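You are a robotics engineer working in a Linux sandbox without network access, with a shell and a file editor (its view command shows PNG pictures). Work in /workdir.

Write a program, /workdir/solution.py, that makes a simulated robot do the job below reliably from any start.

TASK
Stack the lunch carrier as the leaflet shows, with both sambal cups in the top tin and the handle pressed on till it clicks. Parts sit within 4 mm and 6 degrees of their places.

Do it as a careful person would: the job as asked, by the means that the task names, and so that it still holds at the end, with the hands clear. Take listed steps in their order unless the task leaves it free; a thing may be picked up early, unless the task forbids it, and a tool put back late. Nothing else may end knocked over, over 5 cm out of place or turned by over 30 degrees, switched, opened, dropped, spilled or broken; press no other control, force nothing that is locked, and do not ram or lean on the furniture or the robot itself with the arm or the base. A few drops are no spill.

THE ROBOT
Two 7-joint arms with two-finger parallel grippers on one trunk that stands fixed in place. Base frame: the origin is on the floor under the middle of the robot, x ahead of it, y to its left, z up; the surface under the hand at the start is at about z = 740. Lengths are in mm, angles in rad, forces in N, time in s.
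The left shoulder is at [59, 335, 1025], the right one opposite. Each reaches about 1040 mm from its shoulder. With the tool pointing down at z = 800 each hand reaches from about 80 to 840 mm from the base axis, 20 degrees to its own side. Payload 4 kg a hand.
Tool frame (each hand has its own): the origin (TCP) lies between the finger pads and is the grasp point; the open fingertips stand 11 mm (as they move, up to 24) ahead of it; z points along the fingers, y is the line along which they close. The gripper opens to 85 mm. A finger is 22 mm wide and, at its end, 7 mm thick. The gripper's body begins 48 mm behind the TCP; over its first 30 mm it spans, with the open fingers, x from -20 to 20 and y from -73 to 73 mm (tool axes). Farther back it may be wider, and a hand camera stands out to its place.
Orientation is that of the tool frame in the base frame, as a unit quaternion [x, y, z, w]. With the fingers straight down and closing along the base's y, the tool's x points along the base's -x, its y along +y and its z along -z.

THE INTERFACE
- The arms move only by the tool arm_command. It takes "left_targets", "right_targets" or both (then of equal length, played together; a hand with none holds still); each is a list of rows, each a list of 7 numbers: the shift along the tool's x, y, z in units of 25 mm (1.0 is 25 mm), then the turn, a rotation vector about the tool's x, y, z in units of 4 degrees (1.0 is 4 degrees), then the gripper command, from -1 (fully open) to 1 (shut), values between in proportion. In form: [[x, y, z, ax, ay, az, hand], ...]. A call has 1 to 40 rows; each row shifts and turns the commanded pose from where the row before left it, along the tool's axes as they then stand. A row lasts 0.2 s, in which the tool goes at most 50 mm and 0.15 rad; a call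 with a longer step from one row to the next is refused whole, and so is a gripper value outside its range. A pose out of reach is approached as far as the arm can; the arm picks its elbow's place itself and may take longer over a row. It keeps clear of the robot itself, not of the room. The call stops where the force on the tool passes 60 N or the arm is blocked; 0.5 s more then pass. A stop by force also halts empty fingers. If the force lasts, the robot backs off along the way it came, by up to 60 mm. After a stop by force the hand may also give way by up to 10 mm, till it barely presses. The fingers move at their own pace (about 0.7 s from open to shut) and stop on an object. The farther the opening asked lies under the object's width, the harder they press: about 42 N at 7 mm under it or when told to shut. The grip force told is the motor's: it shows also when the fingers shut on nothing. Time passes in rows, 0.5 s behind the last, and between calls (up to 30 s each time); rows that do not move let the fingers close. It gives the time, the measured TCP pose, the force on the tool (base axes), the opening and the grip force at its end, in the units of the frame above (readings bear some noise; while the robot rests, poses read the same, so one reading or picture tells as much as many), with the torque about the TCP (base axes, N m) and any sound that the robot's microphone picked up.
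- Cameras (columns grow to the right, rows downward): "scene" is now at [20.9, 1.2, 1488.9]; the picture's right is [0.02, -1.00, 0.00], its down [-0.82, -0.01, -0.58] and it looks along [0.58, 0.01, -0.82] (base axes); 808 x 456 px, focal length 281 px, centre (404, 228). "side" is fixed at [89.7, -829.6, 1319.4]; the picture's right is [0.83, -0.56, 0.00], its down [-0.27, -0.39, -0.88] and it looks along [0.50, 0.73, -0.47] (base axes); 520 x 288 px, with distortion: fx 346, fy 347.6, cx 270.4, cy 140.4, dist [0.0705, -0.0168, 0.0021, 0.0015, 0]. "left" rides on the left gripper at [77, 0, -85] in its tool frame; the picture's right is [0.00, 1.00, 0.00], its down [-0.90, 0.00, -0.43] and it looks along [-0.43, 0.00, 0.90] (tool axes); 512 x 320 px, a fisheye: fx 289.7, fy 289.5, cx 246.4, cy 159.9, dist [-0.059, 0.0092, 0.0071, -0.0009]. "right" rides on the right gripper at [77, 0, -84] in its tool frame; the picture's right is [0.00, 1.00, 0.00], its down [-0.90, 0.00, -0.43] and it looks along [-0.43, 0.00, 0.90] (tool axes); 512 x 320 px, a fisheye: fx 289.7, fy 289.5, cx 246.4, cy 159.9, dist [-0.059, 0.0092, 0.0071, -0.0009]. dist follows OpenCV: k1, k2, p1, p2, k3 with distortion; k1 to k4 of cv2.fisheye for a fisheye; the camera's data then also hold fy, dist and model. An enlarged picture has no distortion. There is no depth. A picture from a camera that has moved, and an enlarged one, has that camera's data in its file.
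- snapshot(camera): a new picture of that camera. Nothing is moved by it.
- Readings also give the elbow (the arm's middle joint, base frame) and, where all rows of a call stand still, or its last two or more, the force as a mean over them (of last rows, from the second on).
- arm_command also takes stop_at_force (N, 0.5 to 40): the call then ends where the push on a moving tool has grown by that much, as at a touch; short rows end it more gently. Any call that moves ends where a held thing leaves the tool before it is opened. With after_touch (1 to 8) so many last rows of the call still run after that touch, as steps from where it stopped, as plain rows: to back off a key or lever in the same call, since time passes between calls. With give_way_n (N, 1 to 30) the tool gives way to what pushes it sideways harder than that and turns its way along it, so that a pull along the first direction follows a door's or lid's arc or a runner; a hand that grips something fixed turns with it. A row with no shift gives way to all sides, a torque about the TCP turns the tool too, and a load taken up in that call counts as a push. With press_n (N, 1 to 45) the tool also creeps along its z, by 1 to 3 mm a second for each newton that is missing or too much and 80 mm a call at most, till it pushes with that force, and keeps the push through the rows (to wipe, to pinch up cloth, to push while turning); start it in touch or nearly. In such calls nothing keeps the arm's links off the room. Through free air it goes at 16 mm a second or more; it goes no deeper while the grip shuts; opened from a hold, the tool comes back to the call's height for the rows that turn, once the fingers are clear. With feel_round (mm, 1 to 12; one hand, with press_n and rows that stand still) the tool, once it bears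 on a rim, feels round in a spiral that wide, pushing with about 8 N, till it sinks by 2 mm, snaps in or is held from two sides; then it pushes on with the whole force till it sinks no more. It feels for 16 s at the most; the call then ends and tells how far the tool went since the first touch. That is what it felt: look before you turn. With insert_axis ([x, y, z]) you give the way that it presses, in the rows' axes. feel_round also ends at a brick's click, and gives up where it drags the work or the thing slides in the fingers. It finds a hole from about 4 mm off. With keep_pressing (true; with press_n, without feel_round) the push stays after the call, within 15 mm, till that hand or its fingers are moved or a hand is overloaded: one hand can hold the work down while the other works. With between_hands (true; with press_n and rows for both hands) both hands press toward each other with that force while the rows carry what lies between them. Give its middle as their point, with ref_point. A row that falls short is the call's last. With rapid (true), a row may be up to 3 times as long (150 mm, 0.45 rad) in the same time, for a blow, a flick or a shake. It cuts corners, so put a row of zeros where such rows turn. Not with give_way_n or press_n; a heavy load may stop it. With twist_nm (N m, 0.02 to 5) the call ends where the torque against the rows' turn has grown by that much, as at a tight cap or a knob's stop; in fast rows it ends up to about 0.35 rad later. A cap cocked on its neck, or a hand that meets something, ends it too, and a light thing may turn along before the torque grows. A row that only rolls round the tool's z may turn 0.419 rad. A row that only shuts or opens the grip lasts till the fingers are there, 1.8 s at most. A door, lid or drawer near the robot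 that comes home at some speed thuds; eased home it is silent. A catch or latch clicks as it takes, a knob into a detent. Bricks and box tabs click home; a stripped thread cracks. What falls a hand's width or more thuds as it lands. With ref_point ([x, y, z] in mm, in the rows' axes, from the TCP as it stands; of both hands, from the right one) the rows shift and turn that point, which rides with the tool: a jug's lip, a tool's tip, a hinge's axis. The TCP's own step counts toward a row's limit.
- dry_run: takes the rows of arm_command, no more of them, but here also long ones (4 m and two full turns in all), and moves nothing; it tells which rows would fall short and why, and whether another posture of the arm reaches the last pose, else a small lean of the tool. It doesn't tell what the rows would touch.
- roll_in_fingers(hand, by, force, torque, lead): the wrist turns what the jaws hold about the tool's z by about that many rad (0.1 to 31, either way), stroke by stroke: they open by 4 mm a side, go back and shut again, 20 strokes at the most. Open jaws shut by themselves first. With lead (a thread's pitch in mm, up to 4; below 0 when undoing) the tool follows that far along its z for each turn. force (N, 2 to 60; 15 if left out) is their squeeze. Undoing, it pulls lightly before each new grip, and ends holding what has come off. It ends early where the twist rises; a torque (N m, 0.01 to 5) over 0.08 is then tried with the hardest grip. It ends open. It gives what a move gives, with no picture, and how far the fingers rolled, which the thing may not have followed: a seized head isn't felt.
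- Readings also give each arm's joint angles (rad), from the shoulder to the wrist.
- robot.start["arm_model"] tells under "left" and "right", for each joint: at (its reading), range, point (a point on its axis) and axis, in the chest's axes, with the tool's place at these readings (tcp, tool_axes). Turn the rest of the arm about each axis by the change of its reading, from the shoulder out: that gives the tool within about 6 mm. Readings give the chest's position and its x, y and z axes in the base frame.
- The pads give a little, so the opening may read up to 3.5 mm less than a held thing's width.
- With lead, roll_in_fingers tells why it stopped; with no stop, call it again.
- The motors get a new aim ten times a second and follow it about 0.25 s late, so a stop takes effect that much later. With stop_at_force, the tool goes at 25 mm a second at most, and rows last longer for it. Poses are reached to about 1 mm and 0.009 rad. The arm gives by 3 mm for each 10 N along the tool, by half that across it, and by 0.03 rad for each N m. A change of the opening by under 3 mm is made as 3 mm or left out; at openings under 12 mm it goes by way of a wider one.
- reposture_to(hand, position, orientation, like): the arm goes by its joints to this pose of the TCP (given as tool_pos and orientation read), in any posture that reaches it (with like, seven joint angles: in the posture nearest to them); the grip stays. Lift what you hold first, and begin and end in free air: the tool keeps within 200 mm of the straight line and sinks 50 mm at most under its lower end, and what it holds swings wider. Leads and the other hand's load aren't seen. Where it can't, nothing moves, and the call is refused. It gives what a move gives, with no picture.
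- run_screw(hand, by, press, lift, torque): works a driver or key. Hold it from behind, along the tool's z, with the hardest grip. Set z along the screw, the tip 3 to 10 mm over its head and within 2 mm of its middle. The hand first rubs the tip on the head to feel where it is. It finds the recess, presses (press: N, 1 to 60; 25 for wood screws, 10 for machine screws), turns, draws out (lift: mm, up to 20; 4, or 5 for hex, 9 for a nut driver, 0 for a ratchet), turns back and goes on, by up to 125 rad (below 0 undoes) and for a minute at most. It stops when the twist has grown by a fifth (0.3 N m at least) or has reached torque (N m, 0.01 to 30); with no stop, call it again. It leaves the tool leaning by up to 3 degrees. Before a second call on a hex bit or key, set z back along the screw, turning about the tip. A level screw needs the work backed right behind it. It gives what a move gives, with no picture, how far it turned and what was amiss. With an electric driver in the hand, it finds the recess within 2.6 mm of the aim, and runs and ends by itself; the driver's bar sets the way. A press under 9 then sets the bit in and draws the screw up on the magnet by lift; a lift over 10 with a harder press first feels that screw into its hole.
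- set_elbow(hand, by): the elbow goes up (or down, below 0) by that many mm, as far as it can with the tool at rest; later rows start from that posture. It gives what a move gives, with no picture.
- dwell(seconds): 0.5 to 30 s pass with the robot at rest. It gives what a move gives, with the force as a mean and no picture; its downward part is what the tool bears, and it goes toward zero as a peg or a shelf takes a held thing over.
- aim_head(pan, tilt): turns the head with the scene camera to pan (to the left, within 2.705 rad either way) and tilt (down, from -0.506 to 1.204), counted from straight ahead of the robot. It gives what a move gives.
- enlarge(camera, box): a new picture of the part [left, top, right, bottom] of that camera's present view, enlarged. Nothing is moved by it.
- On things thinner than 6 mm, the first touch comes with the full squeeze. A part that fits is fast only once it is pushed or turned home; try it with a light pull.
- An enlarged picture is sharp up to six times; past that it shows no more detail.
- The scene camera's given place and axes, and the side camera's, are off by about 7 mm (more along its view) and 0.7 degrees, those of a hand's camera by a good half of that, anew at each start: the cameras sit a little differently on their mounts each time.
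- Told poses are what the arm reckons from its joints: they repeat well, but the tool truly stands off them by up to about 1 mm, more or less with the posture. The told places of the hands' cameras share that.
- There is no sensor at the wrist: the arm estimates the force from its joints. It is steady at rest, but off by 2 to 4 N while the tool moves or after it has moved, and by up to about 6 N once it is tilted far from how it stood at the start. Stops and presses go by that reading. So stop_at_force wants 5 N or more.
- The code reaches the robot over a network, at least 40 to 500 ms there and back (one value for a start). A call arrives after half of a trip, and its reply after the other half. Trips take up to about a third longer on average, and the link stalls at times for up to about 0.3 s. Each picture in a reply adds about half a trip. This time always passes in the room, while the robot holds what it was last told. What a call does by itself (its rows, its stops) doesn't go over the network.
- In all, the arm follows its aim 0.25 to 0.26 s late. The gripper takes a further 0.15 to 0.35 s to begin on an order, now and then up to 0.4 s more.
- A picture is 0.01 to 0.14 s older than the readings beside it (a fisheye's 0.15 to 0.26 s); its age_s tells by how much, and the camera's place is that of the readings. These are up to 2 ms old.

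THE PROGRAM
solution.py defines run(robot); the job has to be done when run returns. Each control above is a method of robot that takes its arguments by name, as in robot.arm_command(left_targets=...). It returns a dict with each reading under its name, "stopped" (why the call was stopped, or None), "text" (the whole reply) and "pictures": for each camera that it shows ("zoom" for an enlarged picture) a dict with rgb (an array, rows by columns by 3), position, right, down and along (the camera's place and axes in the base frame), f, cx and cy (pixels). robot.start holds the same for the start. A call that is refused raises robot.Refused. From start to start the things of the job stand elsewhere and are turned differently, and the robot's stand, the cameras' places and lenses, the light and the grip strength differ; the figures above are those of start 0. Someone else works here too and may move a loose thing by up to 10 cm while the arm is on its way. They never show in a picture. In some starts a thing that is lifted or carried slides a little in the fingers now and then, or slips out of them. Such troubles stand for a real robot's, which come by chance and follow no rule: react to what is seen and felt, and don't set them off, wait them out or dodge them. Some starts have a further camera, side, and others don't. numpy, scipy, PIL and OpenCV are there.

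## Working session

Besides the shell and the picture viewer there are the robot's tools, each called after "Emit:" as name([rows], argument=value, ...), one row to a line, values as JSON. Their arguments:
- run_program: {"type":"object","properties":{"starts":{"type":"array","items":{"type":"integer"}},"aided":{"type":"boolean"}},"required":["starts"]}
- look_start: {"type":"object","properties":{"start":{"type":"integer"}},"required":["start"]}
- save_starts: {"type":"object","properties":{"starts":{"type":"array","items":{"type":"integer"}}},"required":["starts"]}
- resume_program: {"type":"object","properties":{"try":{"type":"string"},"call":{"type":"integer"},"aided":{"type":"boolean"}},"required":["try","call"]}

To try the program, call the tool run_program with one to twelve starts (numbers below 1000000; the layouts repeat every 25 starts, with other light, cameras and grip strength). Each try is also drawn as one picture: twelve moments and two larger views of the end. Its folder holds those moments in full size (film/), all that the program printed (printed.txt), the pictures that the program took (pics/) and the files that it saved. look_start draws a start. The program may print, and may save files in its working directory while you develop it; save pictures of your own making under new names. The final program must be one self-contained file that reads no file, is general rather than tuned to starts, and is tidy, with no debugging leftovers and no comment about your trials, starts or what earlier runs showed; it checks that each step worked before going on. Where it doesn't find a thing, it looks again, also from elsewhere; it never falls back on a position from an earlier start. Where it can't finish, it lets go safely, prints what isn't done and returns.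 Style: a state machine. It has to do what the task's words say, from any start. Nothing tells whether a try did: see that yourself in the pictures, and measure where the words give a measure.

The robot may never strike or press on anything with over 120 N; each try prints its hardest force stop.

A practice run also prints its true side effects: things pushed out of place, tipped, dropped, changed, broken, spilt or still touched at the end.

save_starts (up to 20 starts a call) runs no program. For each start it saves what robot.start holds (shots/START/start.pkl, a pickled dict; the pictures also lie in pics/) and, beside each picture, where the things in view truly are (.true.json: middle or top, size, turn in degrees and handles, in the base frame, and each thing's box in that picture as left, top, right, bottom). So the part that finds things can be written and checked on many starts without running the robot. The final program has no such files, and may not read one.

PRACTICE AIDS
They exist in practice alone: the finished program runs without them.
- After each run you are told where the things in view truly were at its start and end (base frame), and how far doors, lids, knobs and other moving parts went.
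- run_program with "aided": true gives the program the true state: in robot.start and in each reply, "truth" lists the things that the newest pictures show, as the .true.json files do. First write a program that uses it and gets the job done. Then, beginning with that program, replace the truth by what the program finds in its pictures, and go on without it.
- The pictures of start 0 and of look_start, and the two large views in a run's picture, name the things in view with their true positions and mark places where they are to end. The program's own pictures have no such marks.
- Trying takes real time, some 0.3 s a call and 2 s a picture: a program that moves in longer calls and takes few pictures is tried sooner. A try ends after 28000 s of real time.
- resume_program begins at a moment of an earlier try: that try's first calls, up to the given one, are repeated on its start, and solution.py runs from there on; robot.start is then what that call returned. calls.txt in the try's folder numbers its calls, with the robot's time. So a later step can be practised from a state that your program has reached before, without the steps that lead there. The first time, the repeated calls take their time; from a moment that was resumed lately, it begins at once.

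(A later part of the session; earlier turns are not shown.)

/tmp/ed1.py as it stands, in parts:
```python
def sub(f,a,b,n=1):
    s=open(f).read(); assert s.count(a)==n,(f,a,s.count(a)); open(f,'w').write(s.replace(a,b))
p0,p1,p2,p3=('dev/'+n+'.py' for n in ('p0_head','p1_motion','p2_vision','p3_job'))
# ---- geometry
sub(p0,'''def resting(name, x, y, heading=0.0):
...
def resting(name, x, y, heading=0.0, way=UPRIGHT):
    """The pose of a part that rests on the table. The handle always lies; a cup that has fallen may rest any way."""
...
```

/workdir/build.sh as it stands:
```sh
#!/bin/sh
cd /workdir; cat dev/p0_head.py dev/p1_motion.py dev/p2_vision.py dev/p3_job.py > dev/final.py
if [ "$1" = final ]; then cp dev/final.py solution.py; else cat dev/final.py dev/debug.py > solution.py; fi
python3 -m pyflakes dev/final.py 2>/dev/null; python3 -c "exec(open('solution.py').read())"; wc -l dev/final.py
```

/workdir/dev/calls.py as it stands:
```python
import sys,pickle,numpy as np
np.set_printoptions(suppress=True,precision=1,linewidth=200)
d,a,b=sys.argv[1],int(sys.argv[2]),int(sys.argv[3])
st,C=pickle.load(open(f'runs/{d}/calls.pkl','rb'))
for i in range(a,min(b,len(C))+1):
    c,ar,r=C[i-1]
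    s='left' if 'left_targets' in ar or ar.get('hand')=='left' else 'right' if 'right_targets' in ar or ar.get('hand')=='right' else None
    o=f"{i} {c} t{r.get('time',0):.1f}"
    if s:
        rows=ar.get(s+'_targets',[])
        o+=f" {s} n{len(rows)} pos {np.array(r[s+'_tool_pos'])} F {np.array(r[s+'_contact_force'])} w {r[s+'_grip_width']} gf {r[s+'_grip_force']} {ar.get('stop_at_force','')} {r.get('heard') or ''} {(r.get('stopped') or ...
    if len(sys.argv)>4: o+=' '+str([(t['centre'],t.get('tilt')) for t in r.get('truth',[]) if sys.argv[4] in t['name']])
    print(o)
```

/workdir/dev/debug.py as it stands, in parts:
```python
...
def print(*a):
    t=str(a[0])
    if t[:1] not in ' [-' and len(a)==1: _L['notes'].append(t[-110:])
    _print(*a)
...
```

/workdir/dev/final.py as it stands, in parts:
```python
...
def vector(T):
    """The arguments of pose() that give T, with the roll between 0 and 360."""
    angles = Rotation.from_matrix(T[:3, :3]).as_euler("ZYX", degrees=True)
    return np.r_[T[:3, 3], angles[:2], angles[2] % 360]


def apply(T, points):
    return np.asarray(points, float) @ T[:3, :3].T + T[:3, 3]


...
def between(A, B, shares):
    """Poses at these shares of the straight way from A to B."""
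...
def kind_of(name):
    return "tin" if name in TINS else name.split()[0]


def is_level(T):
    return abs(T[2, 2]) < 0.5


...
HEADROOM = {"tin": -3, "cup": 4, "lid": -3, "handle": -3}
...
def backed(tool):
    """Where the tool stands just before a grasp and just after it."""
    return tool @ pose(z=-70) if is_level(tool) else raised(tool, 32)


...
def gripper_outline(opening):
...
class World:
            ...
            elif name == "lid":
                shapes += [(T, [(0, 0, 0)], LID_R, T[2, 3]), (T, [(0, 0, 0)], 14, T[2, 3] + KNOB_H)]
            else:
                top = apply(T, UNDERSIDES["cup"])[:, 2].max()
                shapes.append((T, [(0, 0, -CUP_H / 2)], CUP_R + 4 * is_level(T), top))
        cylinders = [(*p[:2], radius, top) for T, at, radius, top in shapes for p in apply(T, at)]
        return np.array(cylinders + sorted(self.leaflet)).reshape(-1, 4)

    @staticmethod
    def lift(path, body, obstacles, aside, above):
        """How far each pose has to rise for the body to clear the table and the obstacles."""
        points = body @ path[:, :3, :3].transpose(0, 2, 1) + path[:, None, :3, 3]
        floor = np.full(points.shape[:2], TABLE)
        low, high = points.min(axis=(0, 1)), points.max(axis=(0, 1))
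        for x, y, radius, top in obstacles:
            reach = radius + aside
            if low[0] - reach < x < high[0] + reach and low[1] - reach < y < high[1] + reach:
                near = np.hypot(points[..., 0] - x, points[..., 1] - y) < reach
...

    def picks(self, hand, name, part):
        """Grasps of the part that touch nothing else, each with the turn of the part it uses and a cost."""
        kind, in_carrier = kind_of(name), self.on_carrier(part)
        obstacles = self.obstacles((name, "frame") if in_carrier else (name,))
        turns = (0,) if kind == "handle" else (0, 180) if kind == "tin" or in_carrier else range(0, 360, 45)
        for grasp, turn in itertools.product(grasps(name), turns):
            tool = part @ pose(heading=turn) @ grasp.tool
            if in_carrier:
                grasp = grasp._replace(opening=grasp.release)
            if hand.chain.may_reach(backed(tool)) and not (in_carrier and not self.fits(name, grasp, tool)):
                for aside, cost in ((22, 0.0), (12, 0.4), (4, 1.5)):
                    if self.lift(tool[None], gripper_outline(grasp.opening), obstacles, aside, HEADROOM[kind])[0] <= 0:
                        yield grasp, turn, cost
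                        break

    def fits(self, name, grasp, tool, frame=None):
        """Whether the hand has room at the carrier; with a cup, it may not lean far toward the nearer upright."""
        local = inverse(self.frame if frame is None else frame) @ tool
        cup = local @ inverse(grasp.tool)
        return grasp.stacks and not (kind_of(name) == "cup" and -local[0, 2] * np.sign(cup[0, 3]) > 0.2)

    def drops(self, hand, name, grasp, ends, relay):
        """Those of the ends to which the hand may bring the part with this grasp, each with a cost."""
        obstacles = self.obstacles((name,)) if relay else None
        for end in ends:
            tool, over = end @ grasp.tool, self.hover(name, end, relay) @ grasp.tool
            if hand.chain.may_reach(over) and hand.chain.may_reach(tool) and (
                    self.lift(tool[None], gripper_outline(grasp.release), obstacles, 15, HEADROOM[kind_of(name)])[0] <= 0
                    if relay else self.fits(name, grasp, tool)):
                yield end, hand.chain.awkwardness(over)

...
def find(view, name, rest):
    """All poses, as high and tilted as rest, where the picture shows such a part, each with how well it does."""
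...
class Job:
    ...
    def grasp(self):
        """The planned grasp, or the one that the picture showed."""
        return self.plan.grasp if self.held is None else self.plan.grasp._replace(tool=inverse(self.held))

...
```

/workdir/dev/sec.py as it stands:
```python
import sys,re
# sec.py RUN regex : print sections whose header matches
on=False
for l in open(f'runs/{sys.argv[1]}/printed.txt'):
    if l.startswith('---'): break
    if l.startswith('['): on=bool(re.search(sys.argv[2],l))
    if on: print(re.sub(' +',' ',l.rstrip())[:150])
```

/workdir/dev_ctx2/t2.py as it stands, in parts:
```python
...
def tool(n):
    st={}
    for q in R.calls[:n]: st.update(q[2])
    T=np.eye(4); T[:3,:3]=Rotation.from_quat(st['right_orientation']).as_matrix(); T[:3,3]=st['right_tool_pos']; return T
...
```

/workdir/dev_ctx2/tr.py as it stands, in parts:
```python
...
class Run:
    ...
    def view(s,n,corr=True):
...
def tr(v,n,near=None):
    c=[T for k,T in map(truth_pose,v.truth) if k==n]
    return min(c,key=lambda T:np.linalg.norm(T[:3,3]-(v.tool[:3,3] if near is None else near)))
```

```bash
cd /workdir; for s in 2 5 7; do echo "== $s"; python3 dev/sec.py 016_start$s 'cup 1 (choose|look|take|set_down|survey|carry|sweep)' | tail -n +6 | grep -v "seen \|carry$\|choose$" | sed 's/array//g' | cut -c1-135; done
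```

```text
== 2
 cups [(([ 617., -376., 767., 0., 0., 0.]), 0), (([ 602., -282., 767., 0., 0., 0.]), 0)] [([600.0, -281.0, 753.0], 0), ([615.0, -376.0,
 EXPERIMENT way 1 right [590. -60. 763. -45. 83. 360.]
[69s #25] cup 1 look
 fit#27 cup s14.0 sup 1.00 d [-2.2 1.1 -0.1 0. 0. 0. ] err [-0.3 1. 0.4] tilt 0/0
 fit#29 cup s4.0 sup 0.99 d [ 0.4 0.2 -0.3 0. 0. 0. ] err [0.1 1.2 0.2] tilt 0/0
[79s #29] cup 1 take
 fit#34 cup s2.0 sup 0.96 d [ 1.9 1.1 -1.7 0. 2.8 -0.1] err [ 1. 1.6 -1.4] tilt 3/0
[93s #35] cup 1 set_down
 fit#36 cup s2.0 sup 0.93 d [-0.6 0.2 -0.6 -0. 0.9 -0.4] err [-0.3 1.2 -2.2] tilt 84/80
[101s #40] cup 1 survey
 cups [(([590., -60., 763., -45., 83., 360.]), 1), (([ 602., -282., 767., 0., 0., 0.]), 0)] [([600.0, -281.0, 753.0], 0), ([582.0, -53.
 EXPERIMENT way 2 right [510. 0. 739. 90. 0. 180.]
[117s #44] cup 1 look
 fit#46 cup s14.0 sup 0.91 d [ 1.3 -0.1 3. 0. 0. 1.5] err [0.9 0.4 0.1] tilt 83/83
 fit#48 cup s4.0 sup 0.87 d [ 0.5 -0.1 -0.2 0. 0. 0.3] err [0.8 0.5 0.5] tilt 83/83
[132s #48] cup 1 take
cup 1, take: the fingers touched something on their way to it
[135s #50] cup 1 survey
 cups [(([592., -62., 763., -47., 83., 360.]), 1), (([ 602., -282., 767., 0., 0., 0.]), 0)] [([600.0, -281.0, 753.0], 0), ([582.0, -53.
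 EXPERIMENT righting right [510. 0. 767. 135. 0. 0.]
[141s #53] cup 1 look
 fit#55 cup s14.0 sup 0.99 d [ 1.3 -0.7 -0.3 0. 0. -0.4] err [ 0.1 0.1 -0.3] tilt 83/83
 fit#57 cup s4.0 sup 0.98 d [-0.5 0.3 0.1 0. 0. 0.1] err [0.4 0.3 1.5] tilt 83/83
[155s #57] cup 1 take
 fit#62 cup s2.0 sup 0.86 d [-2.7 -0.2 -1.3 0. 1.2 0.3] err [-0.7 -0. -2.4] tilt 82/83
[166s #63] cup 1 set_down
 fit#64 cup s2.0 sup 0.84 d [ 0.4 -0.2 -0. -0. -0.1 -0. ] err [ 1. -1.1 -0.9] tilt 0/1
 fit#64 cup s4.0 sup 0.85 d [ 0.3 -0.2 -0.1 0. -0. -0. ] err [ 1.1 -1.2 -0.9] tilt 0/1
 fit#64 cup s10.0 sup 0.85 d [ 0.3 -0.2 -0.1 0. -0. -0. ] err [ 1.1 -1.2 -1. ] tilt 0/1
 fit#64 cup s18.0 sup 0.85 d [ 0.3 -0.2 -0.1 0. -0. -0. ] err [ 1.1 -1.2 -1. ] tilt 0/1
[174s #68] cup 1 survey
 cups [(([510., 2., 767., 0., 0., 0.]), 0), (([ 602., -282., 767., 0., 0., 0.]), 0)] [([600.0, -281.0, 753.0], 0), ([508.0, 2.0, 753.0]
EXPERIMENT: upright again
The lunch carrier is stacked and its handle has clicked.
== 5
 cups [(([ 592., -250., 767., 0., 0., 0.]), 0), (([ 702., -269., 767., 0., 0., 0.]), 0)] [([590.0, -249.0, 753.0], 0), ([700.0, -268.0,
 EXPERIMENT way 1 right [ 490. -200. 763. 90. 83. 360.]
[71s #25] cup 1 look
 fit#27 cup s14.0 sup 1.00 d [-2.9 1. -0.3 0. 0. 0. ] err [-1.2 0.1 0.2] tilt 0/0
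 fit#29 cup s4.0 sup 1.00 d [-0.1 -0.3 -1.2 0. 0. 0. ] err [-1.3 -0.2 -0.7] tilt 0/0
[84s #29] cup 1 take
 fit#34 cup s2.0 sup 0.91 d [-0.3 -0.4 -2.5 0. -2.1 -0.1] err [-1. -0.3 -2.4] tilt 2/0
[96s #35] cup 1 set_down
 fit#36 cup s2.0 sup 1.00 d [ 1.4 0.3 -1.3 0. 0.5 -0.2] err [-1.3 -3. -1.3] tilt 83/85
[104s #40] cup 1 survey
 cups [(([ 489., -197., 763., 93., 83., 0.]), 1), (([ 702., -269., 767., 0., 0., 0.]), 0)] [([489.0, -210.0, 761.0], 83), ([700.0, -268
 EXPERIMENT way 2 right [470. 20. 739. 180. 0. 180.]
[114s #44] cup 1 look
 fit#46 cup s14.0 sup 0.99 d [0.5 1.3 1. 0. 0. 2.1] err [-1.2 0.7 -0.5] tilt 83/83
 fit#48 cup s4.0 sup 0.98 d [ 0.5 -0.1 0.4 0. 0. 0. ] err [-1.1 1.1 -0.5] tilt 83/83
[131s #48] cup 1 take
 fit#53 cup s2.0 sup 0.95 d [-1.3 -0.6 1.9 -0. -1.5 -0.6] err [-0.5 3.1 -0.4] tilt 85/83
[146s #54] cup 1 set_down
 fit#55 cup s2.0 sup 0.96 d [-0.7 1.1 0.4 0. -2.9 -1.2] err [ 0.3 0.1 -3.8] tilt 177/178
[154s #59] cup 1 survey
 cups [(([471., 21., 739., 0., 0., 180.]), 2), (([ 702., -269., 767., 0., 0., 0.]), 0)] [([471.0, 20.0, 754.0], 180), ([700.0, -268.0, 
 EXPERIMENT righting right [ 490. -200. 763. 90. 83. 360.]
[170s #63] cup 1 look
 fit#65 cup s14.0 sup 0.99 d [-1.1 0.5 -0.4 0. 0. 0. ] err [-1.4 0.2 -0.7] tilt 180/180
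 fit#67 cup s4.0 sup 0.98 d [ 0.2 -0.2 -0.6 0. 0. 0. ] err [-1.2 0.5 -0.5] tilt 180/180
[189s #67] cup 1 take
 fit#72 cup s2.0 sup 0.82 d [ 2.4 -0.9 0.3 -0. 0. 0. ] err [-1.3 3.2 -0.9] tilt 180/180
 fit#72 cup s4.0 sup 0.82 d [ 2.6 -0.9 0.4 0. 0. 0. ] err [-1.2 3.3 -1. ] tilt 180/180
 fit#72 cup s10.0 sup 0.83 d [ 2.6 -0.9 0.4 -0. 0.1 0. ] err [-1.3 3.4 -1. ] tilt 180/180
 fit#72 cup s18.0 sup 0.80 d [ 2. -1. 0.2 -0. -0.1 0.1] err [-1.4 2.7 -0.8] tilt 180/180
[205s #73] cup 1 set_down
 fit#74 cup s2.0 sup 0.77 d [-1.2 1.3 -0.5 0. -0.6 -0.1] err [-0.8 0.8 -1.9] tilt 82/83
 fit#74 cup s4.0 sup 0.79 d [-0.8 1.1 -0.4 0. -0.5 0. ] err [-0.6 1. -2.2] tilt 82/83
 fit#74 cup s10.0 sup 0.81 d [-2.9 0.8 -1. -0. -0.8 0.2] err [-0.4 0.1 -0.3] tilt 82/83
 fit#74 cup s18.0 sup 0.77 d [-1. 1.1 -0.4 -0. -0.5 0. ] err [-0.6 0.9 -2.1] tilt 82/83
[214s #78] cup 1 survey
 cups [(([ 489., -200., 763., 93., 83., 0.]), 1), (([ 702., -269., 767., 0., 0., 0.]), 0)] [([489.0, -213.0, 761.0], 83), ([700.0, -268
 EXPERIMENT righting left [470. 20. 767. 180. 0. 0.]
[231s #82] cup 1 look
 fit#84 cup s14.0 sup 1.00 d [-0.3 -0.7 1.8 0. 0. 2.1] err [1.2 1.8 0.5] tilt 83/83
 fit#86 cup s4.0 sup 0.71 d [-0.6 0.2 -0.3 0. 0. -0.1] err [1. 1.5 0.6] tilt 83/83
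[247s #86] cup 1 take
 fit#91 cup s2.0 sup 0.84 d [1. 0.8 0.6 0. 0.5 0.3] err [1.5 2.6 1.7] tilt 82/83
 fit#91 cup s4.0 sup 0.83 d [ 0.9 0.8 0.5 -0. 0.5 0.1] err [1.4 2.5 1.6] tilt 82/83
 fit#91 cup s10.0 sup 0.83 d [0.8 0.7 0.5 0. 0.5 0.2] err [1.4 2.5 1.5] tilt 82/83
 fit#91 cup s18.0 sup 0.83 d [0.9 0.7 0.5 0. 0.5 0.2] err [1.4 2.5 1.6] tilt 82/83
[261s #92] cup 1 set_down
 fit#93 cup s2.0 sup 0.76 d [-0.2 -2. -1.1 0. -0.1 -0.9] err [-0.7 1.6 0.8] tilt 1/1
 fit#93 cup s4.0 sup 0.65 d [-0. -1.1 -1. 0. 0.1 -0.1] err [-0.8 0.5 0.9] tilt 0/1
 fit#93 cup s10.0 sup 0.73 d [ -6. -2.8 -5.3 0. -10.4 -0.1] err [ 2.7 2.2 -3.2] tilt 10/1
 fit#93 cup s18.0 sup 0.66 d [ -7.7 -1.6 -5.8 -0. -10.7 -0. ] err [ 4.4 1. -3.7] tilt 11/1
[272s #99] cup 1 survey
 cups [(([471., 19., 767., 0., 0., 0.]), 0), (([ 702., -269., 767., 0., 0., 0.]), 0)] [([470.0, 18.0, 753.0], 0), ([700.0, -268.0, 753.
EXPERIMENT: upright again
The lunch carrier is stacked and its handle has clicked.
== 7
 cups [(([ 842., -219., 767., 0., 0., 0.]), 0), (([ 641., -438., 767., 0., 0., 0.]), 0)] [([640.0, -435.0, 753.0], 0), ([838.0, -216.0,
 EXPERIMENT way 1 right [ 570. -260. 763. 90. 83. 360.]
[71s #25] cup 1 look
 fit#27 cup s14.0 sup 0.99 d [-2.8 3.5 0.6 0. 0. 0. ] err [0.8 0.9 1.1] tilt 0/0
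 fit#29 cup s4.0 sup 1.00 d [ 0.7 -0.1 0.6 0. 0. 0. ] err [1.5 0.8 1.1] tilt 0/0
[82s #29] cup 1 take
 fit#34 cup s2.0 sup 0.97 d [ 1.7 0.4 -0.9 0. 2.8 -0.1] err [ 1.5 1.2 -1.4] tilt 3/0
[95s #35] cup 1 set_down
 fit#36 cup s2.0 sup 0.93 d [-0.6 -0.6 -0.1 0. -0.3 -0.4] err [ 0.4 -1. -2.2] tilt 83/80
[103s #40] cup 1 survey
 cups [(([ 573., -259., 763., 91., 83., 360.]), 1), (([ 641., -438., 767., 0., 0., 0.]), 0)] [([640.0, -435.0, 753.0], 0), ([573.0, -27
 EXPERIMENT way 2 right [490. 0. 739. 135. 0. 180.]
[110s #44] cup 1 look
 fit#46 cup s14.0 sup 0.99 d [ 1.4 -0.8 2. 0. 0. 1.5] err [ 0.2 1.7 -1.2] tilt 83/83
 fit#48 cup s4.0 sup 0.97 d [1. 0. 0.1 0. 0. 0.1] err [ 0.2 1.9 -1. ] tilt 83/83
[127s #48] cup 1 take
 fit#53 cup s2.0 sup 0.99 d [-1.1 0.5 1.3 0. 0.5 -0. ] err [ 0.6 3.3 -0.2] tilt 83/83
[139s #54] cup 1 set_down
 fit#55 cup s2.0 sup 0.96 d [-0.9 -0.3 0.1 -0. -2.6 0.3] err [ 1.6 -0.7 -2.4] tilt 177/180
[146s #59] cup 1 survey
 cups [(([488., 0., 739., 0., 0., 180.]), 2), (([ 641., -438., 767., 0., 0., 0.]), 0)] [([640.0, -435.0, 753.0], 0), ([489.0, 0.0, 754.
 EXPERIMENT righting left [490. 0. 763. -90. 83. 360.]
[156s #63] cup 1 look
 fit#65 cup s14.0 sup 0.98 d [ 0.6 0.3 -0.6 0. 0. 0. ] err [ 0. -0. -0.5] tilt 180/180
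 fit#67 cup s4.0 sup 0.98 d [ 0.2 0.2 -0.5 0. 0. 0. ] err [ 0.2 -0.3 -0.6] tilt 180/180
[172s #67] cup 1 take
 fit#72 cup s2.0 sup 0.85 d [ 0.1 1.5 -0.2 -0. -0.5 -0.1] err [ 0.6 -1.2 -0.8] tilt 179/180
[185s #73] cup 1 set_down
 fit#74 cup s2.0 sup 0.74 d [-1.8 -0.2 1.2 -0. -0.3 0.3] err [ 1.2 -1.6 1. ] tilt 82/83
 fit#74 cup s4.0 sup 0.71 d [-1.8 -0.2 1.2 -0. -0.3 0.2] err [ 1.2 -1.6 0.9] tilt 82/83
 fit#74 cup s10.0 sup 0.75 d [-2.3 0.1 0.5 0. 2.2 -0.3] err [ 1.4 -0.9 2. ] tilt 85/83
 fit#74 cup s18.0 sup 0.73 d [-0.8 -0.1 0.5 -0. 2. -0.5] err [ 1.1 -1. 0.5] tilt 85/83
[194s #79] cup 1 survey
 cups [(([490., 0., 763., -90., 83., 360.]), 1), (([ 641., -438., 767., 0., 0., 0.]), 0)] [([640.0, -435.0, 753.0], 0), ([485.0, 15.0, 
 EXPERIMENT righting left [490. 0. 767. 0. 0. 0.]
[204s #83] cup 1 look
 fit#85 cup s14.0 sup 0.96 d [ 0.1 -4.7 -0.7 0. 0. 1.4] err [ 0.6 -0.9 -0.2] tilt 83/83
 fit#87 cup s4.0 sup 0.96 d [ 0.6 -0.3 0. 0. 0. -0.1] err [ 0.3 -1. -0.7] tilt 83/83
[218s #87] cup 1 take
 fit#92 cup s2.0 sup 0.94 d [ 1.4 0.5 -1.8 -0. -0.7 -0.3] err [ 0.6 0.8 -1.7] tilt 82/83
[230s #93] cup 1 set_down
 fit#94 cup s2.0 sup 0.94 d [ 1.5 -1.1 -3.1 0. -1.3 0.5] err [ 3.3 -0.2 -3.7] tilt 1/1
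[239s #99] cup 1 survey
 cups [(([488., -0., 767., 0., 0., 0.]), 0), (([ 641., -438., 767., 0., 0., 0.]), 0)] [([640.0, -435.0, 753.0], 0), ([487.0, 0.0, 753.0
```

```bash
cd /workdir; python3 dev/calls.py 016_start2 34 68 blue | grep -v enlarge | sed 's/stopped in row.*as muc/STOP/' | cut -c1-170; python3 - <<'E'
import pickle,os
os.chdir('/workdir'); exec(open('dev/tv.py').read())
st,C=pickle.load(open('runs/016_start2/calls.pkl','rb'))
for n in (38,39,50,59,66):
    r=C[n-1][2]; T=np.eye(4); T[:3,:3]=Rotation.from_quat(r['right_orientation']).as_matrix(); T[:3,3]=r['right_tool_pos']
    print(n,vector(T).round(),T[:3,2].round(2),T[:3,0].round(2),apply(T,gripper_outline(60))[:,2].min().round(1),r['right_elbow'],r['right_torque'])
E
```

```text
35 arm_command t93.4 right n22 pos [589.  -60.4 817.2] F [ 0.6  0.2 -1.1] w 42.3 gf 6.8    [([398.0, 51.0, 763.0], 0)]
37 arm_command t95.5 right n6 pos [589.5 -61.  801.3] F [-0.2  0.2 -0.9] w 42.3 gf 6.4    [([398.0, 51.0, 763.0], 0)]
38 arm_command t97.9 right n9 pos [589.9 -61.6 774.8] F [ 0.1  1.1 -0.7] w 42.3 gf 6.7 6   [([398.0, 51.0, 763.0], 0)]
39 arm_command t99.1 right n1 pos [589.8 -61.6 774.7] F [-0.2  1.1 -1.2] w 52.1 gf 0.1    [([398.0, 51.0, 763.0], 0)]
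40 arm_command t101.1 right n7 pos [589.9 -61.8 806.3] F [-0.1  1.5 -1.6] w 52.1 gf 0.1    [([398.0, 51.0, 763.0], 0)]
41 arm_command t106.0 right n21 pos [ 526.6 -172.6 1115.8] F [0.1 0.4 0.7] w 52.1 gf 0.0    [([398.0, 51.0, 763.0], 0)]
42 reposture_to t116.8 right n0 pos [ 339.7 -500.6 1119.9] F [ 0.4  1.4 -2.4] w 52.1 gf 0.0    [([398.0, 51.0, 763.0], 0)]
45 arm_command t130.1 right n26 pos [517.9  12.4 814.1] F [-0.2  1.4 -0.4] w 61.9 gf 0.2    [([398.0, 51.0, 763.0], 0)]
47 arm_command t131.7 right n3 pos [526.3   7.2 797.7] F [-0.8 -0.7  2.9] w 61.9 gf 0.0    [([398.0, 51.0, 763.0], 0)]
49 arm_command t133.0 right n2 pos [526.7   7.7 796.9] F [-1.5 -0.1  6.1] w 61.9 gf 0.0    [([399.0, 51.0, 764.0], 1)]
50 arm_command t134.7 right n18 pos [533.1   5.2 795.9] F [0.2 1.1 0.8] w 61.9 gf 0.1 7  STOP [([402.0, 54.0, 763.0], 0)]
51 arm_command t141.0 right n26 pos [ 337.1 -498.2 1121.3] F [-0.1  0.2 -1.8] w 61.9 gf 0.1    [([402.0, 54.0, 763.0], 0)]
54 arm_command t152.1 right n19 pos [ 646.1 -142.3  800.6] F [-3.1  0.5 -1.1] w 70.0 gf 0.0    [([402.0, 54.0, 763.0], 0)]
56 arm_command t155.0 right n10 pos [596.1 -67.8 801. ] F [-2.7  1.2  0. ] w 70.0 gf 0.0    [([402.0, 54.0, 763.0], 0)]
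58 arm_command t156.2 right n2 pos [596.3 -66.8 802.6] F [-1.   1.4 -0.4] w 70.0 gf 0.1    [([402.0, 54.0, 763.0], 0)]
59 arm_command t158.9 right n10 pos [596.3 -66.7 770. ] F [-2.1  0.4  0.6] w 70.0 gf 0.2 7   [([402.0, 54.0, 763.0], 0)]
60 arm_command t160.1 right n1 pos [596.4 -66.7 770.3] F [-1.9  0.7  1. ] w 42.3 gf 7.7    [([402.0, 54.0, 763.0], 0)]
61 arm_command t162.1 right n7 pos [596.8 -66.8 790. ] F [-2.9 -0.2 -1.3] w 42.3 gf 7.9    [([402.0, 54.0, 763.0], 0)]
63 arm_command t166.2 right n16 pos [502.7   6.2 816.4] F [ 1.   0.1 -2.9] w 42.3 gf 7.0    [([402.0, 54.0, 763.0], 0)]
65 arm_command t168.4 right n6 pos [504.2   6.4 800.1] F [ 0.7 -0.1 -1.9] w 42.3 gf 7.8    [([402.0, 54.0, 763.0], 0)]
66 arm_command t170.8 right n9 pos [503.2   7.  775. ] F [1.  0.3 1. ] w 42.3 gf 7.6 6   [([402.0, 54.0, 763.0], 0)]
67 arm_command t172.0 right n1 pos [503.1   6.  773.8] F [ 0.1  0.6 -0.2] w 49.6 gf 0.1    [([402.0, 54.0, 763.0], 0)]
68 arm_command t174.1 right n7 pos [502.9   6.9 805.3] F [ 0.7  0.8 -2.6] w 49.6 gf 0.1    [([402.0, 54.0, 763.0], 0)]
38 [590. -62. 775. -45.  14. 180.] [-0.17  0.17 -0.97] [ 0.68 -0.69 -0.24] 755.1 [440.8, -319.1, 1203.8] [-0.04, 0.06, 0.09]
39 [590. -62. 775. -46.  14. 180.] [-0.17  0.17 -0.97] [ 0.68 -0.7  -0.24] 755.0 [440.0, -320.1, 1205.1] [0.01, 0.01, 0.07]
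50 [533.   5. 796. -47. -63. 181.] [ 0.61 -0.65 -0.45] [ 0.3  -0.33  0.89] 778.1 [270.0, 5.9, 1166.1] [-0.14, 0.02, -0.09]
59 [596. -67. 770. 134. -56. 180.] [-0.57  0.6  -0.56] [-0.39  0.41  0.83] 751.1 [476.9, -281.0, 1046.8] [-0.02, -0.09, -0.05]
66 [503.   7. 775. 135.  26. 180.] [ 0.31 -0.3  -0.9 ] [-0.64  0.64 -0.43] 754.3 [157.1, 26.0, 1228.1] [-0.05, 0.18, -0.06]
```

```bash
cd /workdir; cat > /tmp/ed7.py <<'E'
exec(open('/tmp/ed1.py').read().split('# ---- geometry')[0])
s=open(p1).read(); print(s[s.index('    def picks('):s.index('    @staticmethod\n    def carried')])
sub(p1,'''                    if self.lift(tool[None], gripper_outline(grasp.opening), obstacles, aside, HEADROOM[kind])[0] <= 0:
''','''                    if self.has_room(kind, tool, grasp.opening, obstacles, aside):
''')
sub(p1,'''                    self.lift(tool[None], gripper_outline(grasp.release), obstacles, 15, HEADROOM[kind_of(name)])[0] <= 0
                    if relay else self.fits(name, grasp, tool)):''','''                    self.has_room(kind_of(name), tool, grasp.release, obstacles, 15) if relay
                    else self.fits(name, grasp, tool)):''')
sub(p1,'''    def picks(self, hand, name, part):''','''    def has_room(self, kind, tool, opening, obstacles, aside):
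        """Whether the open gripper touches nothing at a grasp and just before it."""
        path = between(backed(tool), tool, (0, 0.5, 1) if is_level(tool) else (1,))
        return self.lift(path, gripper_outline(opening), obstacles, aside, HEADROOM[kind]).max() <= 0

    def picks(self, hand, name, part):''')
E
python3 /tmp/ed7.py >/dev/null; cat > dev/t25.py <<'E'
exec(open('dev/tr.py').read())
for d in sys.argv[1:]:
    R=Run(d); zs=[n for n in R.z if R.calls[n-1][1]['camera']=='scene']; o=[]
    for n in zs[2:4]+zs[-8:-6]+zs[-4:-2]:
        v=R.view(n); cups=[t for t in v.truth if 'cup' in t['name']]
        for way in (0,1,2):
            for q,T in find(v,'cup',resting('cup',0,0,0,way)):
                m=apply(T,[0,0,-13.5]); t=min(cups,key=lambda t:np.linalg.norm(t['centre']-m)); dist=np.linalg.norm(t['centre']-m)
                ok=dist<14 and round(t['tilt']/90)==way
                if way or not ok: o.append(f"#{n} w{way} {'ok' if ok else 'X'} q{q:.2f}"+('' if ok else f" d{dist:.0f} at {m[0]:.0f},{m[1]:.0f}"))
    print(d[5:],' | '.join(o),flush=True)
E
(python3 dev/t25.py runs/016_* runs/013_start[12] > /tmp/a.txt & python3 dev/t25.py runs/013_start[4568] runs/010_start21 > /tmp/b.txt; wait); cat /tmp/a.txt /tmp/b.txt
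```

```text
016_start2 
016_start5 #82 w1 ok q0.68
016_start7 #44 w1 ok q0.66
013_start1 #24 w2 X q0.30 d540 at 756,113
013_start2 
013_start4 
013_start5 #24 w2 X q0.32 d529 at 615,279
013_start6 
013_start8 
010_start21 #337 w1 ok q0.85 | #350 w1 ok q0.82
```

```bash
cd /workdir; ./build.sh
(python3 dev/tplan.py 0 'range(0,25,2)' > /tmp/a.txt 2>&1 & python3 dev/tplan.py 0 'range(1,25,2)' > /tmp/b.txt 2>&1; wait); cat /tmp/a.txt /tmp/b.txt | cut -c1-200
```

```text
1783 dev/final.py
0: gr=l0.3 ye=l0.1 bl=l0.0 pi=l0.1 cr=l0.0 cu=r1.4 cu=r1.8 li=r1.0 ha>l2.1 ha=r0.4 2s
2: gr=l0.1 ye=l0.1 bl=l0.1 pi=l0.1 cr=l0.2 cu=l2.8 cu>r0.1 cu=l0.2 li=l0.4 ha=l1.4 3s
4: gr=r0.4 ye=l0.1 bl=l0.4 pi=l0.3 cr=l0.1 cu=r0.4 cu=r0.3 li=r0.3 ha>l3.1 ha=l1.0 2s
6: gr=r2.0 ye=l1.1 bl=l0.9 pi=l0.9 cr=l1.3 cu=r3.0 cu>r0.1 cu=l1.1 li=r1.2 ha=l0.4 3s
8: gr=r1.4 ye=l0.1 bl=l0.1 pi=l0.1 cr=l0.1 cu=r0.4 cu=r1.2 li=r0.6 ha=l3.0! 2s
10: gr=r2.2 [[-35.   0. -18.]] ye=l1.6 bl=r0.6 pi>l0.2 pi=r0.6 cr=r0.8 cu=r1.6 cu=r0.9 li=r0.6 ha=l0.1 2s
12: gr=r0.1 ye=l0.1 bl=r0.1 pi=l0.1 cr=l0.1 cu=r0.4 cu>r1.3 cu=l0.1 li=r0.3 ha=l2.5! 2s
14: gr=r1.0 ye=r1.2 bl=r1.1 pi=l1.9 cr=r0.7 cu=r1.7 cu=r0.6 li=r0.9 ha=l1.4 2s
16: gr=r2.5 [[-28.  20.   0.]] ye=l0.3 bl=l0.4 pi=l0.3 cr=l0.4 cu>r1.2 cu=l1.8 cu=r2.6 li=r1.1 ha=l2.2 3s
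18: gr=r0.1 ye=l0.1 bl=r0.3 pi=l0.1 cr=l0.1 cu=r0.8 cu=r0.8 li>r3.5 li=l0.2 ha=l0.6 12s
20: gr=r0.1 ye=l0.1 bl=r0.3 pi=l0.0 cr=l0.2 cu=r3.0 cu=r0.1 li=r0.5 ha=l1.8 2s
22: gr=r0.5 ye=l0.3 bl=l0.3 pi=l1.9 cr=l0.2 cu=l0.3 cu=r1.3 li=r0.7 ha>l2.8 ha=r0.2 2s
24: gr=r1.5 [[-28. -20.   0.]] ye=l1.0 bl=r0.4 pi=l1.8 cr=r0.5 cu=r1.4 cu=r0.8 li=r0.5 ha=l1.0 2s
1: gr=r1.1 [[-35.   0.   0.]] ye=l0.8 bl=r0.4 pi=l4.4 cr=r0.6 cu>r5.0 cu=r1.3 cu=r1.6 li=r0.4 ha=l1.4! 2s
3: gr=l1.5 ye=l0.3 bl=l0.6 pi=l0.3 cr=l0.4 cu=r1.4 cu=l0.5 li=r0.8 ha=l0.3 2s
5: gr=r0.5 ye=l0.6 bl=r0.6 pi=l0.6 cr=l0.3 cu=r0.7 cu=r1.3 li=l0.5 ha=l0.9 2s
7: gr=l0.7 ye=l0.0 bl=l0.1 pi=l0.1 cr=l0.1 cu>r0.2 cu=l0.4 cu=r2.7 li=r0.9 ha=l0.8! 2s
9: gr=r0.0 ye=l0.0 bl=r0.3 pi=l0.0 cr=l0.0 cu=r0.0 cu=r0.1 li=r0.1 ha>l2.0 ha=r0.3 2s
11: gr=r0.3 ye=l0.6 bl=r0.4 pi=l0.6 cr=r0.5 cu=r0.6 cu=r0.8 li=r0.4 ha>l4.1 ha=r0.3 2s
13: gr=r0.2 ye=l1.3 bl=r0.4 pi=l1.3 cr=r0.2 cu=r1.0 cu=r0.6 li=r0.3 ha=l2.2! 2s
15: gr=r1.0 ye=l0.7 bl=r1.1 pi=l0.7 cr=l0.8 cu=r1.2 cu>r2.0 cu=r0.6 li=r0.8 ha>l2.9 ha=l0.8 3s
17: gr=r2.0 ye=r1.9 bl=r0.3 pi=r1.7 cr=r0.3 cu=r0.5 cu=r0.5 li=r0.3 ha=l3.2 3s
19: gr=r2.9 [[-28.  20.   0.]] ye=l0.6 bl=l0.6 pi=l0.9 cr=l0.5 cu>r0.1 cu=l2.3 cu>r0.4 cu=l2.5 li=l0.4 ha>l6.1 ha=l0.2! 4s
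21: gr=r0.0 ye=l0.1 bl=r0.0 pi=l0.1 cr=l0.1 cu=r0.0 cu=r0.0 li=r0.3 ha=l0.6 2s
23: gr=l0.2 ye=l0.1 bl=l0.1 pi=l0.1 cr=l0.1 cu=r0.3 cu=r0.6 li=r0.5 ha=l0.7 2s
```

Emit:
run_program(starts=[109,112,113,114,115,117,118,120,122,123,124,102], aided=true)

```text
start 109: the program ran to its end; ended at 709 s after 287 calls; force stops 0; side effects: none; picture: runs/017_start109/film.png
truly, at the start (base frame, mm): lunch carrier frame middle [470.0, -73.0, 863.0], turned 67.0 degrees; green lunch tin middle [714.0, -149.0, 763.0], turned -104.0 degrees; yellow lunch tin middle [539.0, 422.0, 763.0], turned -100.0 degrees; blue lunch tin middle [738.0, -378.0, 763.0], turned 14.0 degrees; pink lunch tin middle [690.0, 86.0, 763.0], turned -100.0 degrees; cream lunch tin middle [504.0, 153.0, 763.0], turned -110.0 degrees; sambal cup middle [478.0, -265.0, 753.0], turned 54.0 degrees; sambal cup middle [602.0, -460.0, 753.0], turned -51.0 degrees; lunch carrier lid middle [457.0, -438.0, 756.0], turned 9.0 degrees; lunch carrier handle middle [826.0, 276.0, 749.0], turned -116.0 degrees
truly, at the end (base frame, mm): lunch carrier frame middle [470.0, -73.0, 863.0], turned 67.0 degrees; green lunch tin middle [470.0, -73.0, 767.0], turned -113.0 degrees; yellow lunch tin middle [470.0, -73.0, 809.0], turned -114.0 degrees; blue lunch tin middle [470.0, -72.0, 851.0], turned 67.0 degrees; pink lunch tin middle [470.0, -74.0, 893.0], turned -114.0 degrees; cream lunch tin middle [470.0, -73.0, 935.0], turned -113.0 degrees; sambal cup middle [459.0, -99.0, 932.0], turned 76.0 degrees; sambal cup middle [481.0, -46.0, 932.0], turned -73.0 degrees; lunch carrier lid middle [470.0, -73.0, 968.0], turned 76.0 degrees; lunch carrier handle middle [470.0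, -73.0, 1003.0], turned 66.0 degrees
-0.4] err [ 1.3 -1.7  0.7] -0.2
      off [ 0.   0.3  9.9  0.2 -0.  -0.5] F [ 0.1 -0.9  3.4] w 15.6
[671s #275] handle seat
      off [-0.6 -0.8  1.4 -0.  -0.2  0.1] F [0.6 0.4 5.6] w 15.6
[674s #276] handle press
      heard snap
      off [-0.6 -1.2  0.2 -0.1 -0.1  0.3] F [ 3.4 -0.1  0.2] w 16.1
[690s #282] handle release
[695s #284] handle inspect
      fit#285 handle s3 sup 0.84 d [-0.5 -1.8 -0.1 -0.4 -0.  -1. ] err [ 1.3 -2.  -0.1] 0.2
[695s #285] None finish
The lunch carrier is stacked and its handle has clicked.
------------------------------------------------------------------------------------------------------------------------------------------------------------------------------------------------------------------------------------------------------------------------------------------------------------------------------------------------------------------------------------------------------------------------------------------------------------------------------------------------------------------------------------------------------------------------------------------------------------------------------------------------------------------------------------------------------------------------------------------------------------------------------------------------------------------------------------------------------------------------------------------------------------------------------------------------------------------------------------------------------------------------------------------------------------------------------------------------------------------------------------------------------------------------------------------------------------------------------------------------------------------------------------------------------------------------------------------------------------------------------------------------------------------------------------------------------------------------------------------------------------------------------------------------------------------------------------------------------------------------------------------------------------------------------------------------------------------------------------------------------------------------------------------------------------------------------------------------------------------------------------------------------------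----------------------------------------------------------------
t 708 calls 287
The lunch carrier is stacked and its handle has clicked.

start 112: the program ran to its end; ended at 638 s after 272 calls; force stops 0; side effects: none; picture: runs/017_start112/film.png
truly, at the start (base frame, mm): lunch carrier frame middle [498.0, 73.0, 863.0], turned -3.0 degrees; green lunch tin middle [685.0, -126.0, 763.0], turned 179.0 degrees; yellow lunch tin middle [492.0, 444.0, 763.0], turned 174.0 degrees; blue lunch tin middle [495.0, -94.0, 763.0], turned 3.0 degrees; pink lunch tin middle [707.0, 248.0, 763.0], turned -166.0 degrees; cream lunch tin middle [439.0, 273.0, 763.0], turned -27.0 degrees; sambal cup middle [592.0, -477.0, 753.0], turned 26.0 degrees; sambal cup middle [828.0, -438.0, 753.0], turned -32.0 degrees; lunch carrier lid middle [515.0, -329.0, 756.0], turned -169.0 degrees; lunch carrier handle middle [753.0, 459.0, 749.0], turned -132.0 degrees
truly, at the end (base frame, mm): lunch carrier frame middle [498.0, 73.0, 863.0], turned -3.0 degrees; green lunch tin middle [498.0, 72.0, 767.0], turned 177.0 degrees; yellow lunch tin middle [499.0, 73.0, 809.0], turned 177.0 degrees; blue lunch tin middle [498.0, 73.0, 851.0], turned -3.0 degrees; pink lunch tin middle [499.0, 72.0, 893.0], turned 177.0 degrees; cream lunch tin middle [498.0, 72.0, 935.0], turned -3.0 degrees; sambal cup middle [468.0, 75.0, 932.0], turned 113.0 degrees; sambal cup middle [529.0, 70.0, 932.0], turned -35.0 degrees; lunch carrier lid middle [497.0, 72.0, 968.0], turned 97.0 degrees; lunch carrier handle middle [498.0, 73.0, 1003.0], turned -3.0 degrees
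1 -0.6] err [ 2.2 -2.2  0.1] -0.9
      off [-0.2 -1.4 10.5 -0.  -0.  -0.1] F [1.  0.2 5.7] w 16.0
[606s #262] handle seat
      off [-0.4 -0.2  2.3 -0.1 -0.3  0.3] F [1.  0.3 6.7] w 16.0
[610s #263] handle press
      heard snap
      off [-0.7 -0.8  1.3  0.3 -0.2 -0.1] F [ 0.3 -2.3  0.2] w 16.0
[619s #267] handle release
[624s #269] handle inspect
      fit#270 handle s3 sup 0.93 d [-1.2 -2.8  0.6 -0.8 -0.1 -0.7] err [ 1.4 -2.3  0.6] -1.0
[624s #270] None finish
The lunch carrier is stacked and its handle has clicked.
--------------------------------------------------------------------------------------------------------------------------------------------------------------------------------------------------------------------------------------------------------------------------------------------------------------------------------------------------------------------------------------------------------------------------------------------------------------------------------------------------------------------------------------------------------------------------------------------------------------------------------------------------------------------------------------------------------------------------------------------------------------------------------------------------------------------------------------------------------------------------------------------------------------------------------------------------------------------------------------------------------------------------------------------------------------------------------------------------------------------------------------------------------------------------------------------------------------------------------------------------------------------------------------------------------------------------------------------------------------------------------------------------------------------------------------------------------------------------------------------------------------------------------------------------------------------------------------------------------------------------------------------------------------------------------------------------------------------------------------------------------------------------------------------------------------------------------------------------------------------------------------------------------------------------------------------------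--------------------------
t 638 calls 272
The lunch carrier is stacked and its handle has clicked.

start 113: the program ran to its end; ended at 645 s after 298 calls; force stops 0; side effects: none; picture: runs/017_start113/film.png
truly, at the start (base frame, mm): lunch carrier frame middle [635.0, -85.0, 863.0], turned 163.0 degrees; green lunch tin middle [673.0, -288.0, 763.0], turned 93.0 degrees; yellow lunch tin middle [476.0, 275.0, 763.0], turned -97.0 degrees; blue lunch tin middle [438.0, -258.0, 763.0], turned 2.0 degrees; pink lunch tin middle [645.0, 159.0, 763.0], turned -86.0 degrees; cream lunch tin middle [399.0, 30.0, 763.0], turned 134.0 degrees; sambal cup middle [803.0, -404.0, 753.0], turned 9.0 degrees; sambal cup middle [552.0, -238.0, 753.0], turned 90.0 degrees; lunch carrier lid middle [476.0, -464.0, 756.0], turned -80.0 degrees; lunch carrier handle middle [707.0, 375.0, 749.0], turned 99.0 degrees
truly, at the end (base frame, mm): lunch carrier frame middle [635.0, -84.0, 863.0], turned 163.0 degrees; green lunch tin middle [635.0, -84.0, 767.0], turned 162.0 degrees; yellow lunch tin middle [635.0, -85.0, 809.0], turned 163.0 degrees; blue lunch tin middle [634.0, -85.0, 851.0], turned 162.0 degrees; pink lunch tin middle [636.0, -85.0, 893.0], turned 163.0 degrees; cream lunch tin middle [634.0, -84.0, 935.0], turned 163.0 degrees; sambal cup middle [664.0, -94.0, 932.0], turned -9.0 degrees; sambal cup middle [606.0, -75.0, 932.0], turned 117.0 degrees; lunch carrier lid middle [634.0, -83.0, 968.0], turned -8.0 degrees; lunch carrier handle middle [635.0, -84.0, 1003.0], turned -17.0 degrees
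286] handle seat
      off [ 0.  -0.2  0.9  0.2  0.2 -0.1] F [ 3.1 -3.   3.3] w 15.6
[618s #287] handle press
      heard snap
      off [ 0.1 -0.6 -0.  -0.1  0.3  0.1] F [ 2.2 -5.6  1.6] w 15.6
[634s #293] handle release
[637s #295] handle inspect
      fit#296 handle s3 sup 0.78 d [ 0.4  0.5 -0.5  0.5  0.1  0.7] err [-1.7 -0.3 -0.5] 0.1
[637s #296] None finish
The lunch carrier is stacked and its handle has clicked.
----------------------------------------------------------------------------------------------------------------------------------------------------------------------------------------------------------------------------------------------------------------------------------------------------------------------------------------------------------------------------------------------------------------------------------------------------------------------------------------------------------------------------------------------------------------------------------------------------------------------------------------------------------------------------------------------------------------------------------------------------------------------------------------------------------------------------------------------------------------------------------------------------------------------------------------------------------------------------------------------------------------------------------------------------------------------------------------------------------------------------------------------------------------------------------------------------------------------------------------------------------------------------------------------------------------------------------------------------------------------------------------------------------------------------------------------------------------------------------------------------------------------------------------------------------------------------------------------------------------------------------------------------------------------------------------------------------------------------------------------------------------------------------------------------------------------------------------------------------------------------------------------------------------------------------------------------------------------------
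t 645 calls 298
yellow, look: it is not where it was last seen
yellow, align: the carrier is not where it was last seen
The lunch carrier is stacked and its handle has clicked.

start 114: the program ran to its end; ended at 617 s after 277 calls; force stops 0; side effects: none; picture: runs/017_start114/film.png
truly, at the start (base frame, mm): lunch carrier frame middle [699.0, -90.0, 863.0], turned -2.0 degrees; green lunch tin middle [766.0, -456.0, 763.0], turned -92.0 degrees; yellow lunch tin middle [518.0, 228.0, 763.0], turned 28.0 degrees; blue lunch tin middle [518.0, -278.0, 763.0], turned -126.0 degrees; pink lunch tin middle [711.0, 223.0, 763.0], turned -170.0 degrees; cream lunch tin middle [468.0, -29.0, 763.0], turned -47.0 degrees; sambal cup middle [678.0, -214.0, 753.0], turned 28.0 degrees; sambal cup middle [649.0, -392.0, 753.0], turned 87.0 degrees; lunch carrier lid middle [513.0, -567.0, 756.0], turned -108.0 degrees; lunch carrier handle middle [751.0, 413.0, 749.0], turned -131.0 degrees
truly, at the end (base frame, mm): lunch carrier frame middle [699.0, -90.0, 863.0], turned -3.0 degrees; green lunch tin middle [699.0, -90.0, 767.0], turned -3.0 degrees; yellow lunch tin middle [699.0, -90.0, 809.0], turned -3.0 degrees; blue lunch tin middle [700.0, -89.0, 851.0], turned -3.0 degrees; pink lunch tin middle [700.0, -89.0, 893.0], turned 178.0 degrees; cream lunch tin middle [700.0, -90.0, 935.0], turned -3.0 degrees; sambal cup middle [669.0, -89.0, 932.0], turned -65.0 degrees; sambal cup middle [730.0, -90.0, 932.0], turned 83.0 degrees; lunch carrier lid middle [699.0, -91.0, 968.0], turned -22.0 degrees; lunch carrier handle middle [699.0, -90.0, 1003.0], turned -3.0 degrees
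] err [-0.8 -0.8 -0. ] -0.0
      off [-0.4 -0.4  9.  -0.2  0.2 -0.2] F [-3.7 -0.3 -3. ] w 15.6
[567s #263] handle seat
      off [-0.4 -0.5  1.2 -0.2 -0.2  0. ] F [-3.7 -1.4  2. ] w 15.6
[569s #264] handle press
      heard snap
      off [-0.6 -0.6 -0.3 -0.2 -0.2 -0.1] F [-1.4 -3.5 -1.3] w 15.6
[592s #272] handle release
[596s #274] handle inspect
      fit#275 handle s3 sup 0.87 d [-0.2 -1.5 -0.8 -0.5  0.2  0.1] err [-0.7 -0.6 -0.8] -0.4
[596s #275] None finish
The lunch carrier is stacked and its handle has clicked.
--------------------------------------------------------------------------------------------------------------------------------------------------------------------------------------------------------------------------------------------------------------------------------------------------------------------------------------------------------------------------------------------------------------------------------------------------------------------------------------------------------------------------------------------------------------------------------------------------------------------------------------------------------------------------------------------------------------------------------------------------------------------------------------------------------------------------------------------------------------------------------------------------------------------------------------------------------------------------------------------------------------------------------------------------------------------------------------------------------------------------------------------------------------------------------------------------------------------------------------------------------------------------------------------------------------------------------------------------------------------------------------------------------------------------------------------------------------------------------------------------------------------------------------------------------------------------------------------------------------------------------------------------------------------------------------------------------------------------------------------------------------------------------------------------------------------------------------------------------------------------------------------------------------------------------------------------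--------------------------
t 617 calls 277
The lunch carrier is stacked and its handle has clicked.

start 115: the program ran to its end; ended at 651 s after 283 calls; force stops 0; side effects: none; picture: runs/017_start115/film.png
truly, at the start (base frame, mm): lunch carrier frame middle [655.0, 0.0, 863.0], turned 8.0 degrees; green lunch tin middle [693.0, -226.0, 763.0], turned -89.0 degrees; yellow lunch tin middle [477.0, 334.0, 763.0], turned 80.0 degrees; blue lunch tin middle [498.0, -204.0, 763.0], turned 71.0 degrees; pink lunch tin middle [689.0, 210.0, 763.0], turned 51.0 degrees; cream lunch tin middle [472.0, 88.0, 763.0], turned 90.0 degrees; sambal cup middle [759.0, -379.0, 753.0], turned -88.0 degrees; sambal cup middle [848.0, -504.0, 753.0], turned 18.0 degrees; lunch carrier lid middle [581.0, -496.0, 756.0], turned -51.0 degrees; lunch carrier handle middle [815.0, 406.0, 749.0], turned 34.0 degrees
truly, at the end (base frame, mm): lunch carrier frame middle [654.0, 0.0, 863.0], turned 9.0 degrees; green lunch tin middle [655.0, 1.0, 767.0], turned 9.0 degrees; yellow lunch tin middle [654.0, 0.0, 809.0], turned 8.0 degrees; blue lunch tin middle [653.0, 1.0, 851.0], turned 9.0 degrees; pink lunch tin middle [655.0, 1.0, 893.0], turned 9.0 degrees; cream lunch tin middle [654.0, -1.0, 935.0], turned 9.0 degrees; sambal cup middle [626.0, -4.0, 932.0], turned -79.0 degrees; sambal cup middle [684.0, 4.0, 932.0], turned 27.0 degrees; lunch carrier lid middle [654.0, -2.0, 968.0], turned 47.0 degrees; lunch carrier handle middle [654.0, 0.0, 1003.0], turned 9.0 degrees
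.1] err [ 0.5 -1.9 -0.2] 0.5
      off [ 0.2 -1.3  9.4  0.1  0.  -0.3] F [-1.8  3.3  3.9] w 15.6
[613s #269] handle seat
      off [-0.2 -0.6  1.1 -0.1 -0.6 -0. ] F [-0.9  0.7  8.8] w 15.6
[616s #270] handle press
      heard snap
      off [-0.  -0.9 -0.5 -0.1 -0.3  0.2] F [ 0.3 -1.1  2.5] w 16.1
[638s #278] handle release
[642s #280] handle inspect
      fit#281 handle s3 sup 0.77 d [-0.2 -1.4 -0.1  0.9  0.  -1. ] err [ 0.6 -1.1 -0.1] 0.3
[642s #281] None finish
The lunch carrier is stacked and its handle has clicked.
--------------------------------------------------------------------------------------------------------------------------------------------------------------------------------------------------------------------------------------------------------------------------------------------------------------------------------------------------------------------------------------------------------------------------------------------------------------------------------------------------------------------------------------------------------------------------------------------------------------------------------------------------------------------------------------------------------------------------------------------------------------------------------------------------------------------------------------------------------------------------------------------------------------------------------------------------------------------------------------------------------------------------------------------------------------------------------------------------------------------------------------------------------------------------------------------------------------------------------------------------------------------------------------------------------------------------------------------------------------------------------------------------------------------------------------------------------------------------------------------------------------------------------------------------------------------------------------------------------------------------------------------------------------------------------------------------------------------------------------------------------------------------------------------------------------------------------------------------------------------------------------------------------------------------------------------------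--------------------------
t 651 calls 283
The lunch carrier is stacked and its handle has clicked.

start 117: the program ran to its end; ended at 724 s after 288 calls; force stops 0; side effects: none; picture: runs/017_start117/film.png
truly, at the start (base frame, mm): lunch carrier frame middle [654.0, -120.0, 863.0], turned 56.0 degrees; green lunch tin middle [619.0, -300.0, 763.0], turned -4.0 degrees; yellow lunch tin middle [500.0, 352.0, 763.0], turned 69.0 degrees; blue lunch tin middle [433.0, -220.0, 763.0], turned -55.0 degrees; pink lunch tin middle [670.0, 64.0, 763.0], turned 6.0 degrees; cream lunch tin middle [442.0, 101.0, 763.0], turned -147.0 degrees; sambal cup middle [606.0, -634.0, 753.0], turned 145.0 degrees; sambal cup middle [434.0, -518.0, 753.0], turned 150.0 degrees; lunch carrier lid middle [553.0, -466.0, 756.0], turned 86.0 degrees; lunch carrier handle middle [756.0, 268.0, 749.0], turned -124.0 degrees
truly, at the end (base frame, mm): lunch carrier frame middle [688.0, -158.0, 863.0], turned 58.0 degrees; green lunch tin middle [687.0, -158.0, 767.0], turned -122.0 degrees; yellow lunch tin middle [687.0, -157.0, 809.0], turned 58.0 degrees; blue lunch tin middle [688.0, -158.0, 851.0], turned -122.0 degrees; pink lunch tin middle [687.0, -158.0, 893.0], turned 58.0 degrees; cream lunch tin middle [687.0, -158.0, 935.0], turned 58.0 degrees; sambal cup middle [704.0, -133.0, 932.0], turned 157.0 degrees; sambal cup middle [671.0, -184.0, 932.0], turned 162.0 degrees; lunch carrier lid middle [686.0, -159.0, 968.0], turned -35.0 degrees; lunch carrier handle middle [688.0, -158.0, 1003.0], turned 58.0 degrees
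0.1 -0.4 -0. ] F [ 3.9 -1.3 -0.1] w 15.6
[674s #274] handle seat
      off [-0.1 -0.7  1.8 -0.1  0.1 -0.1] F [ 5.  -2.   5.3] w 16.0
[677s #275] handle press
      heard snap
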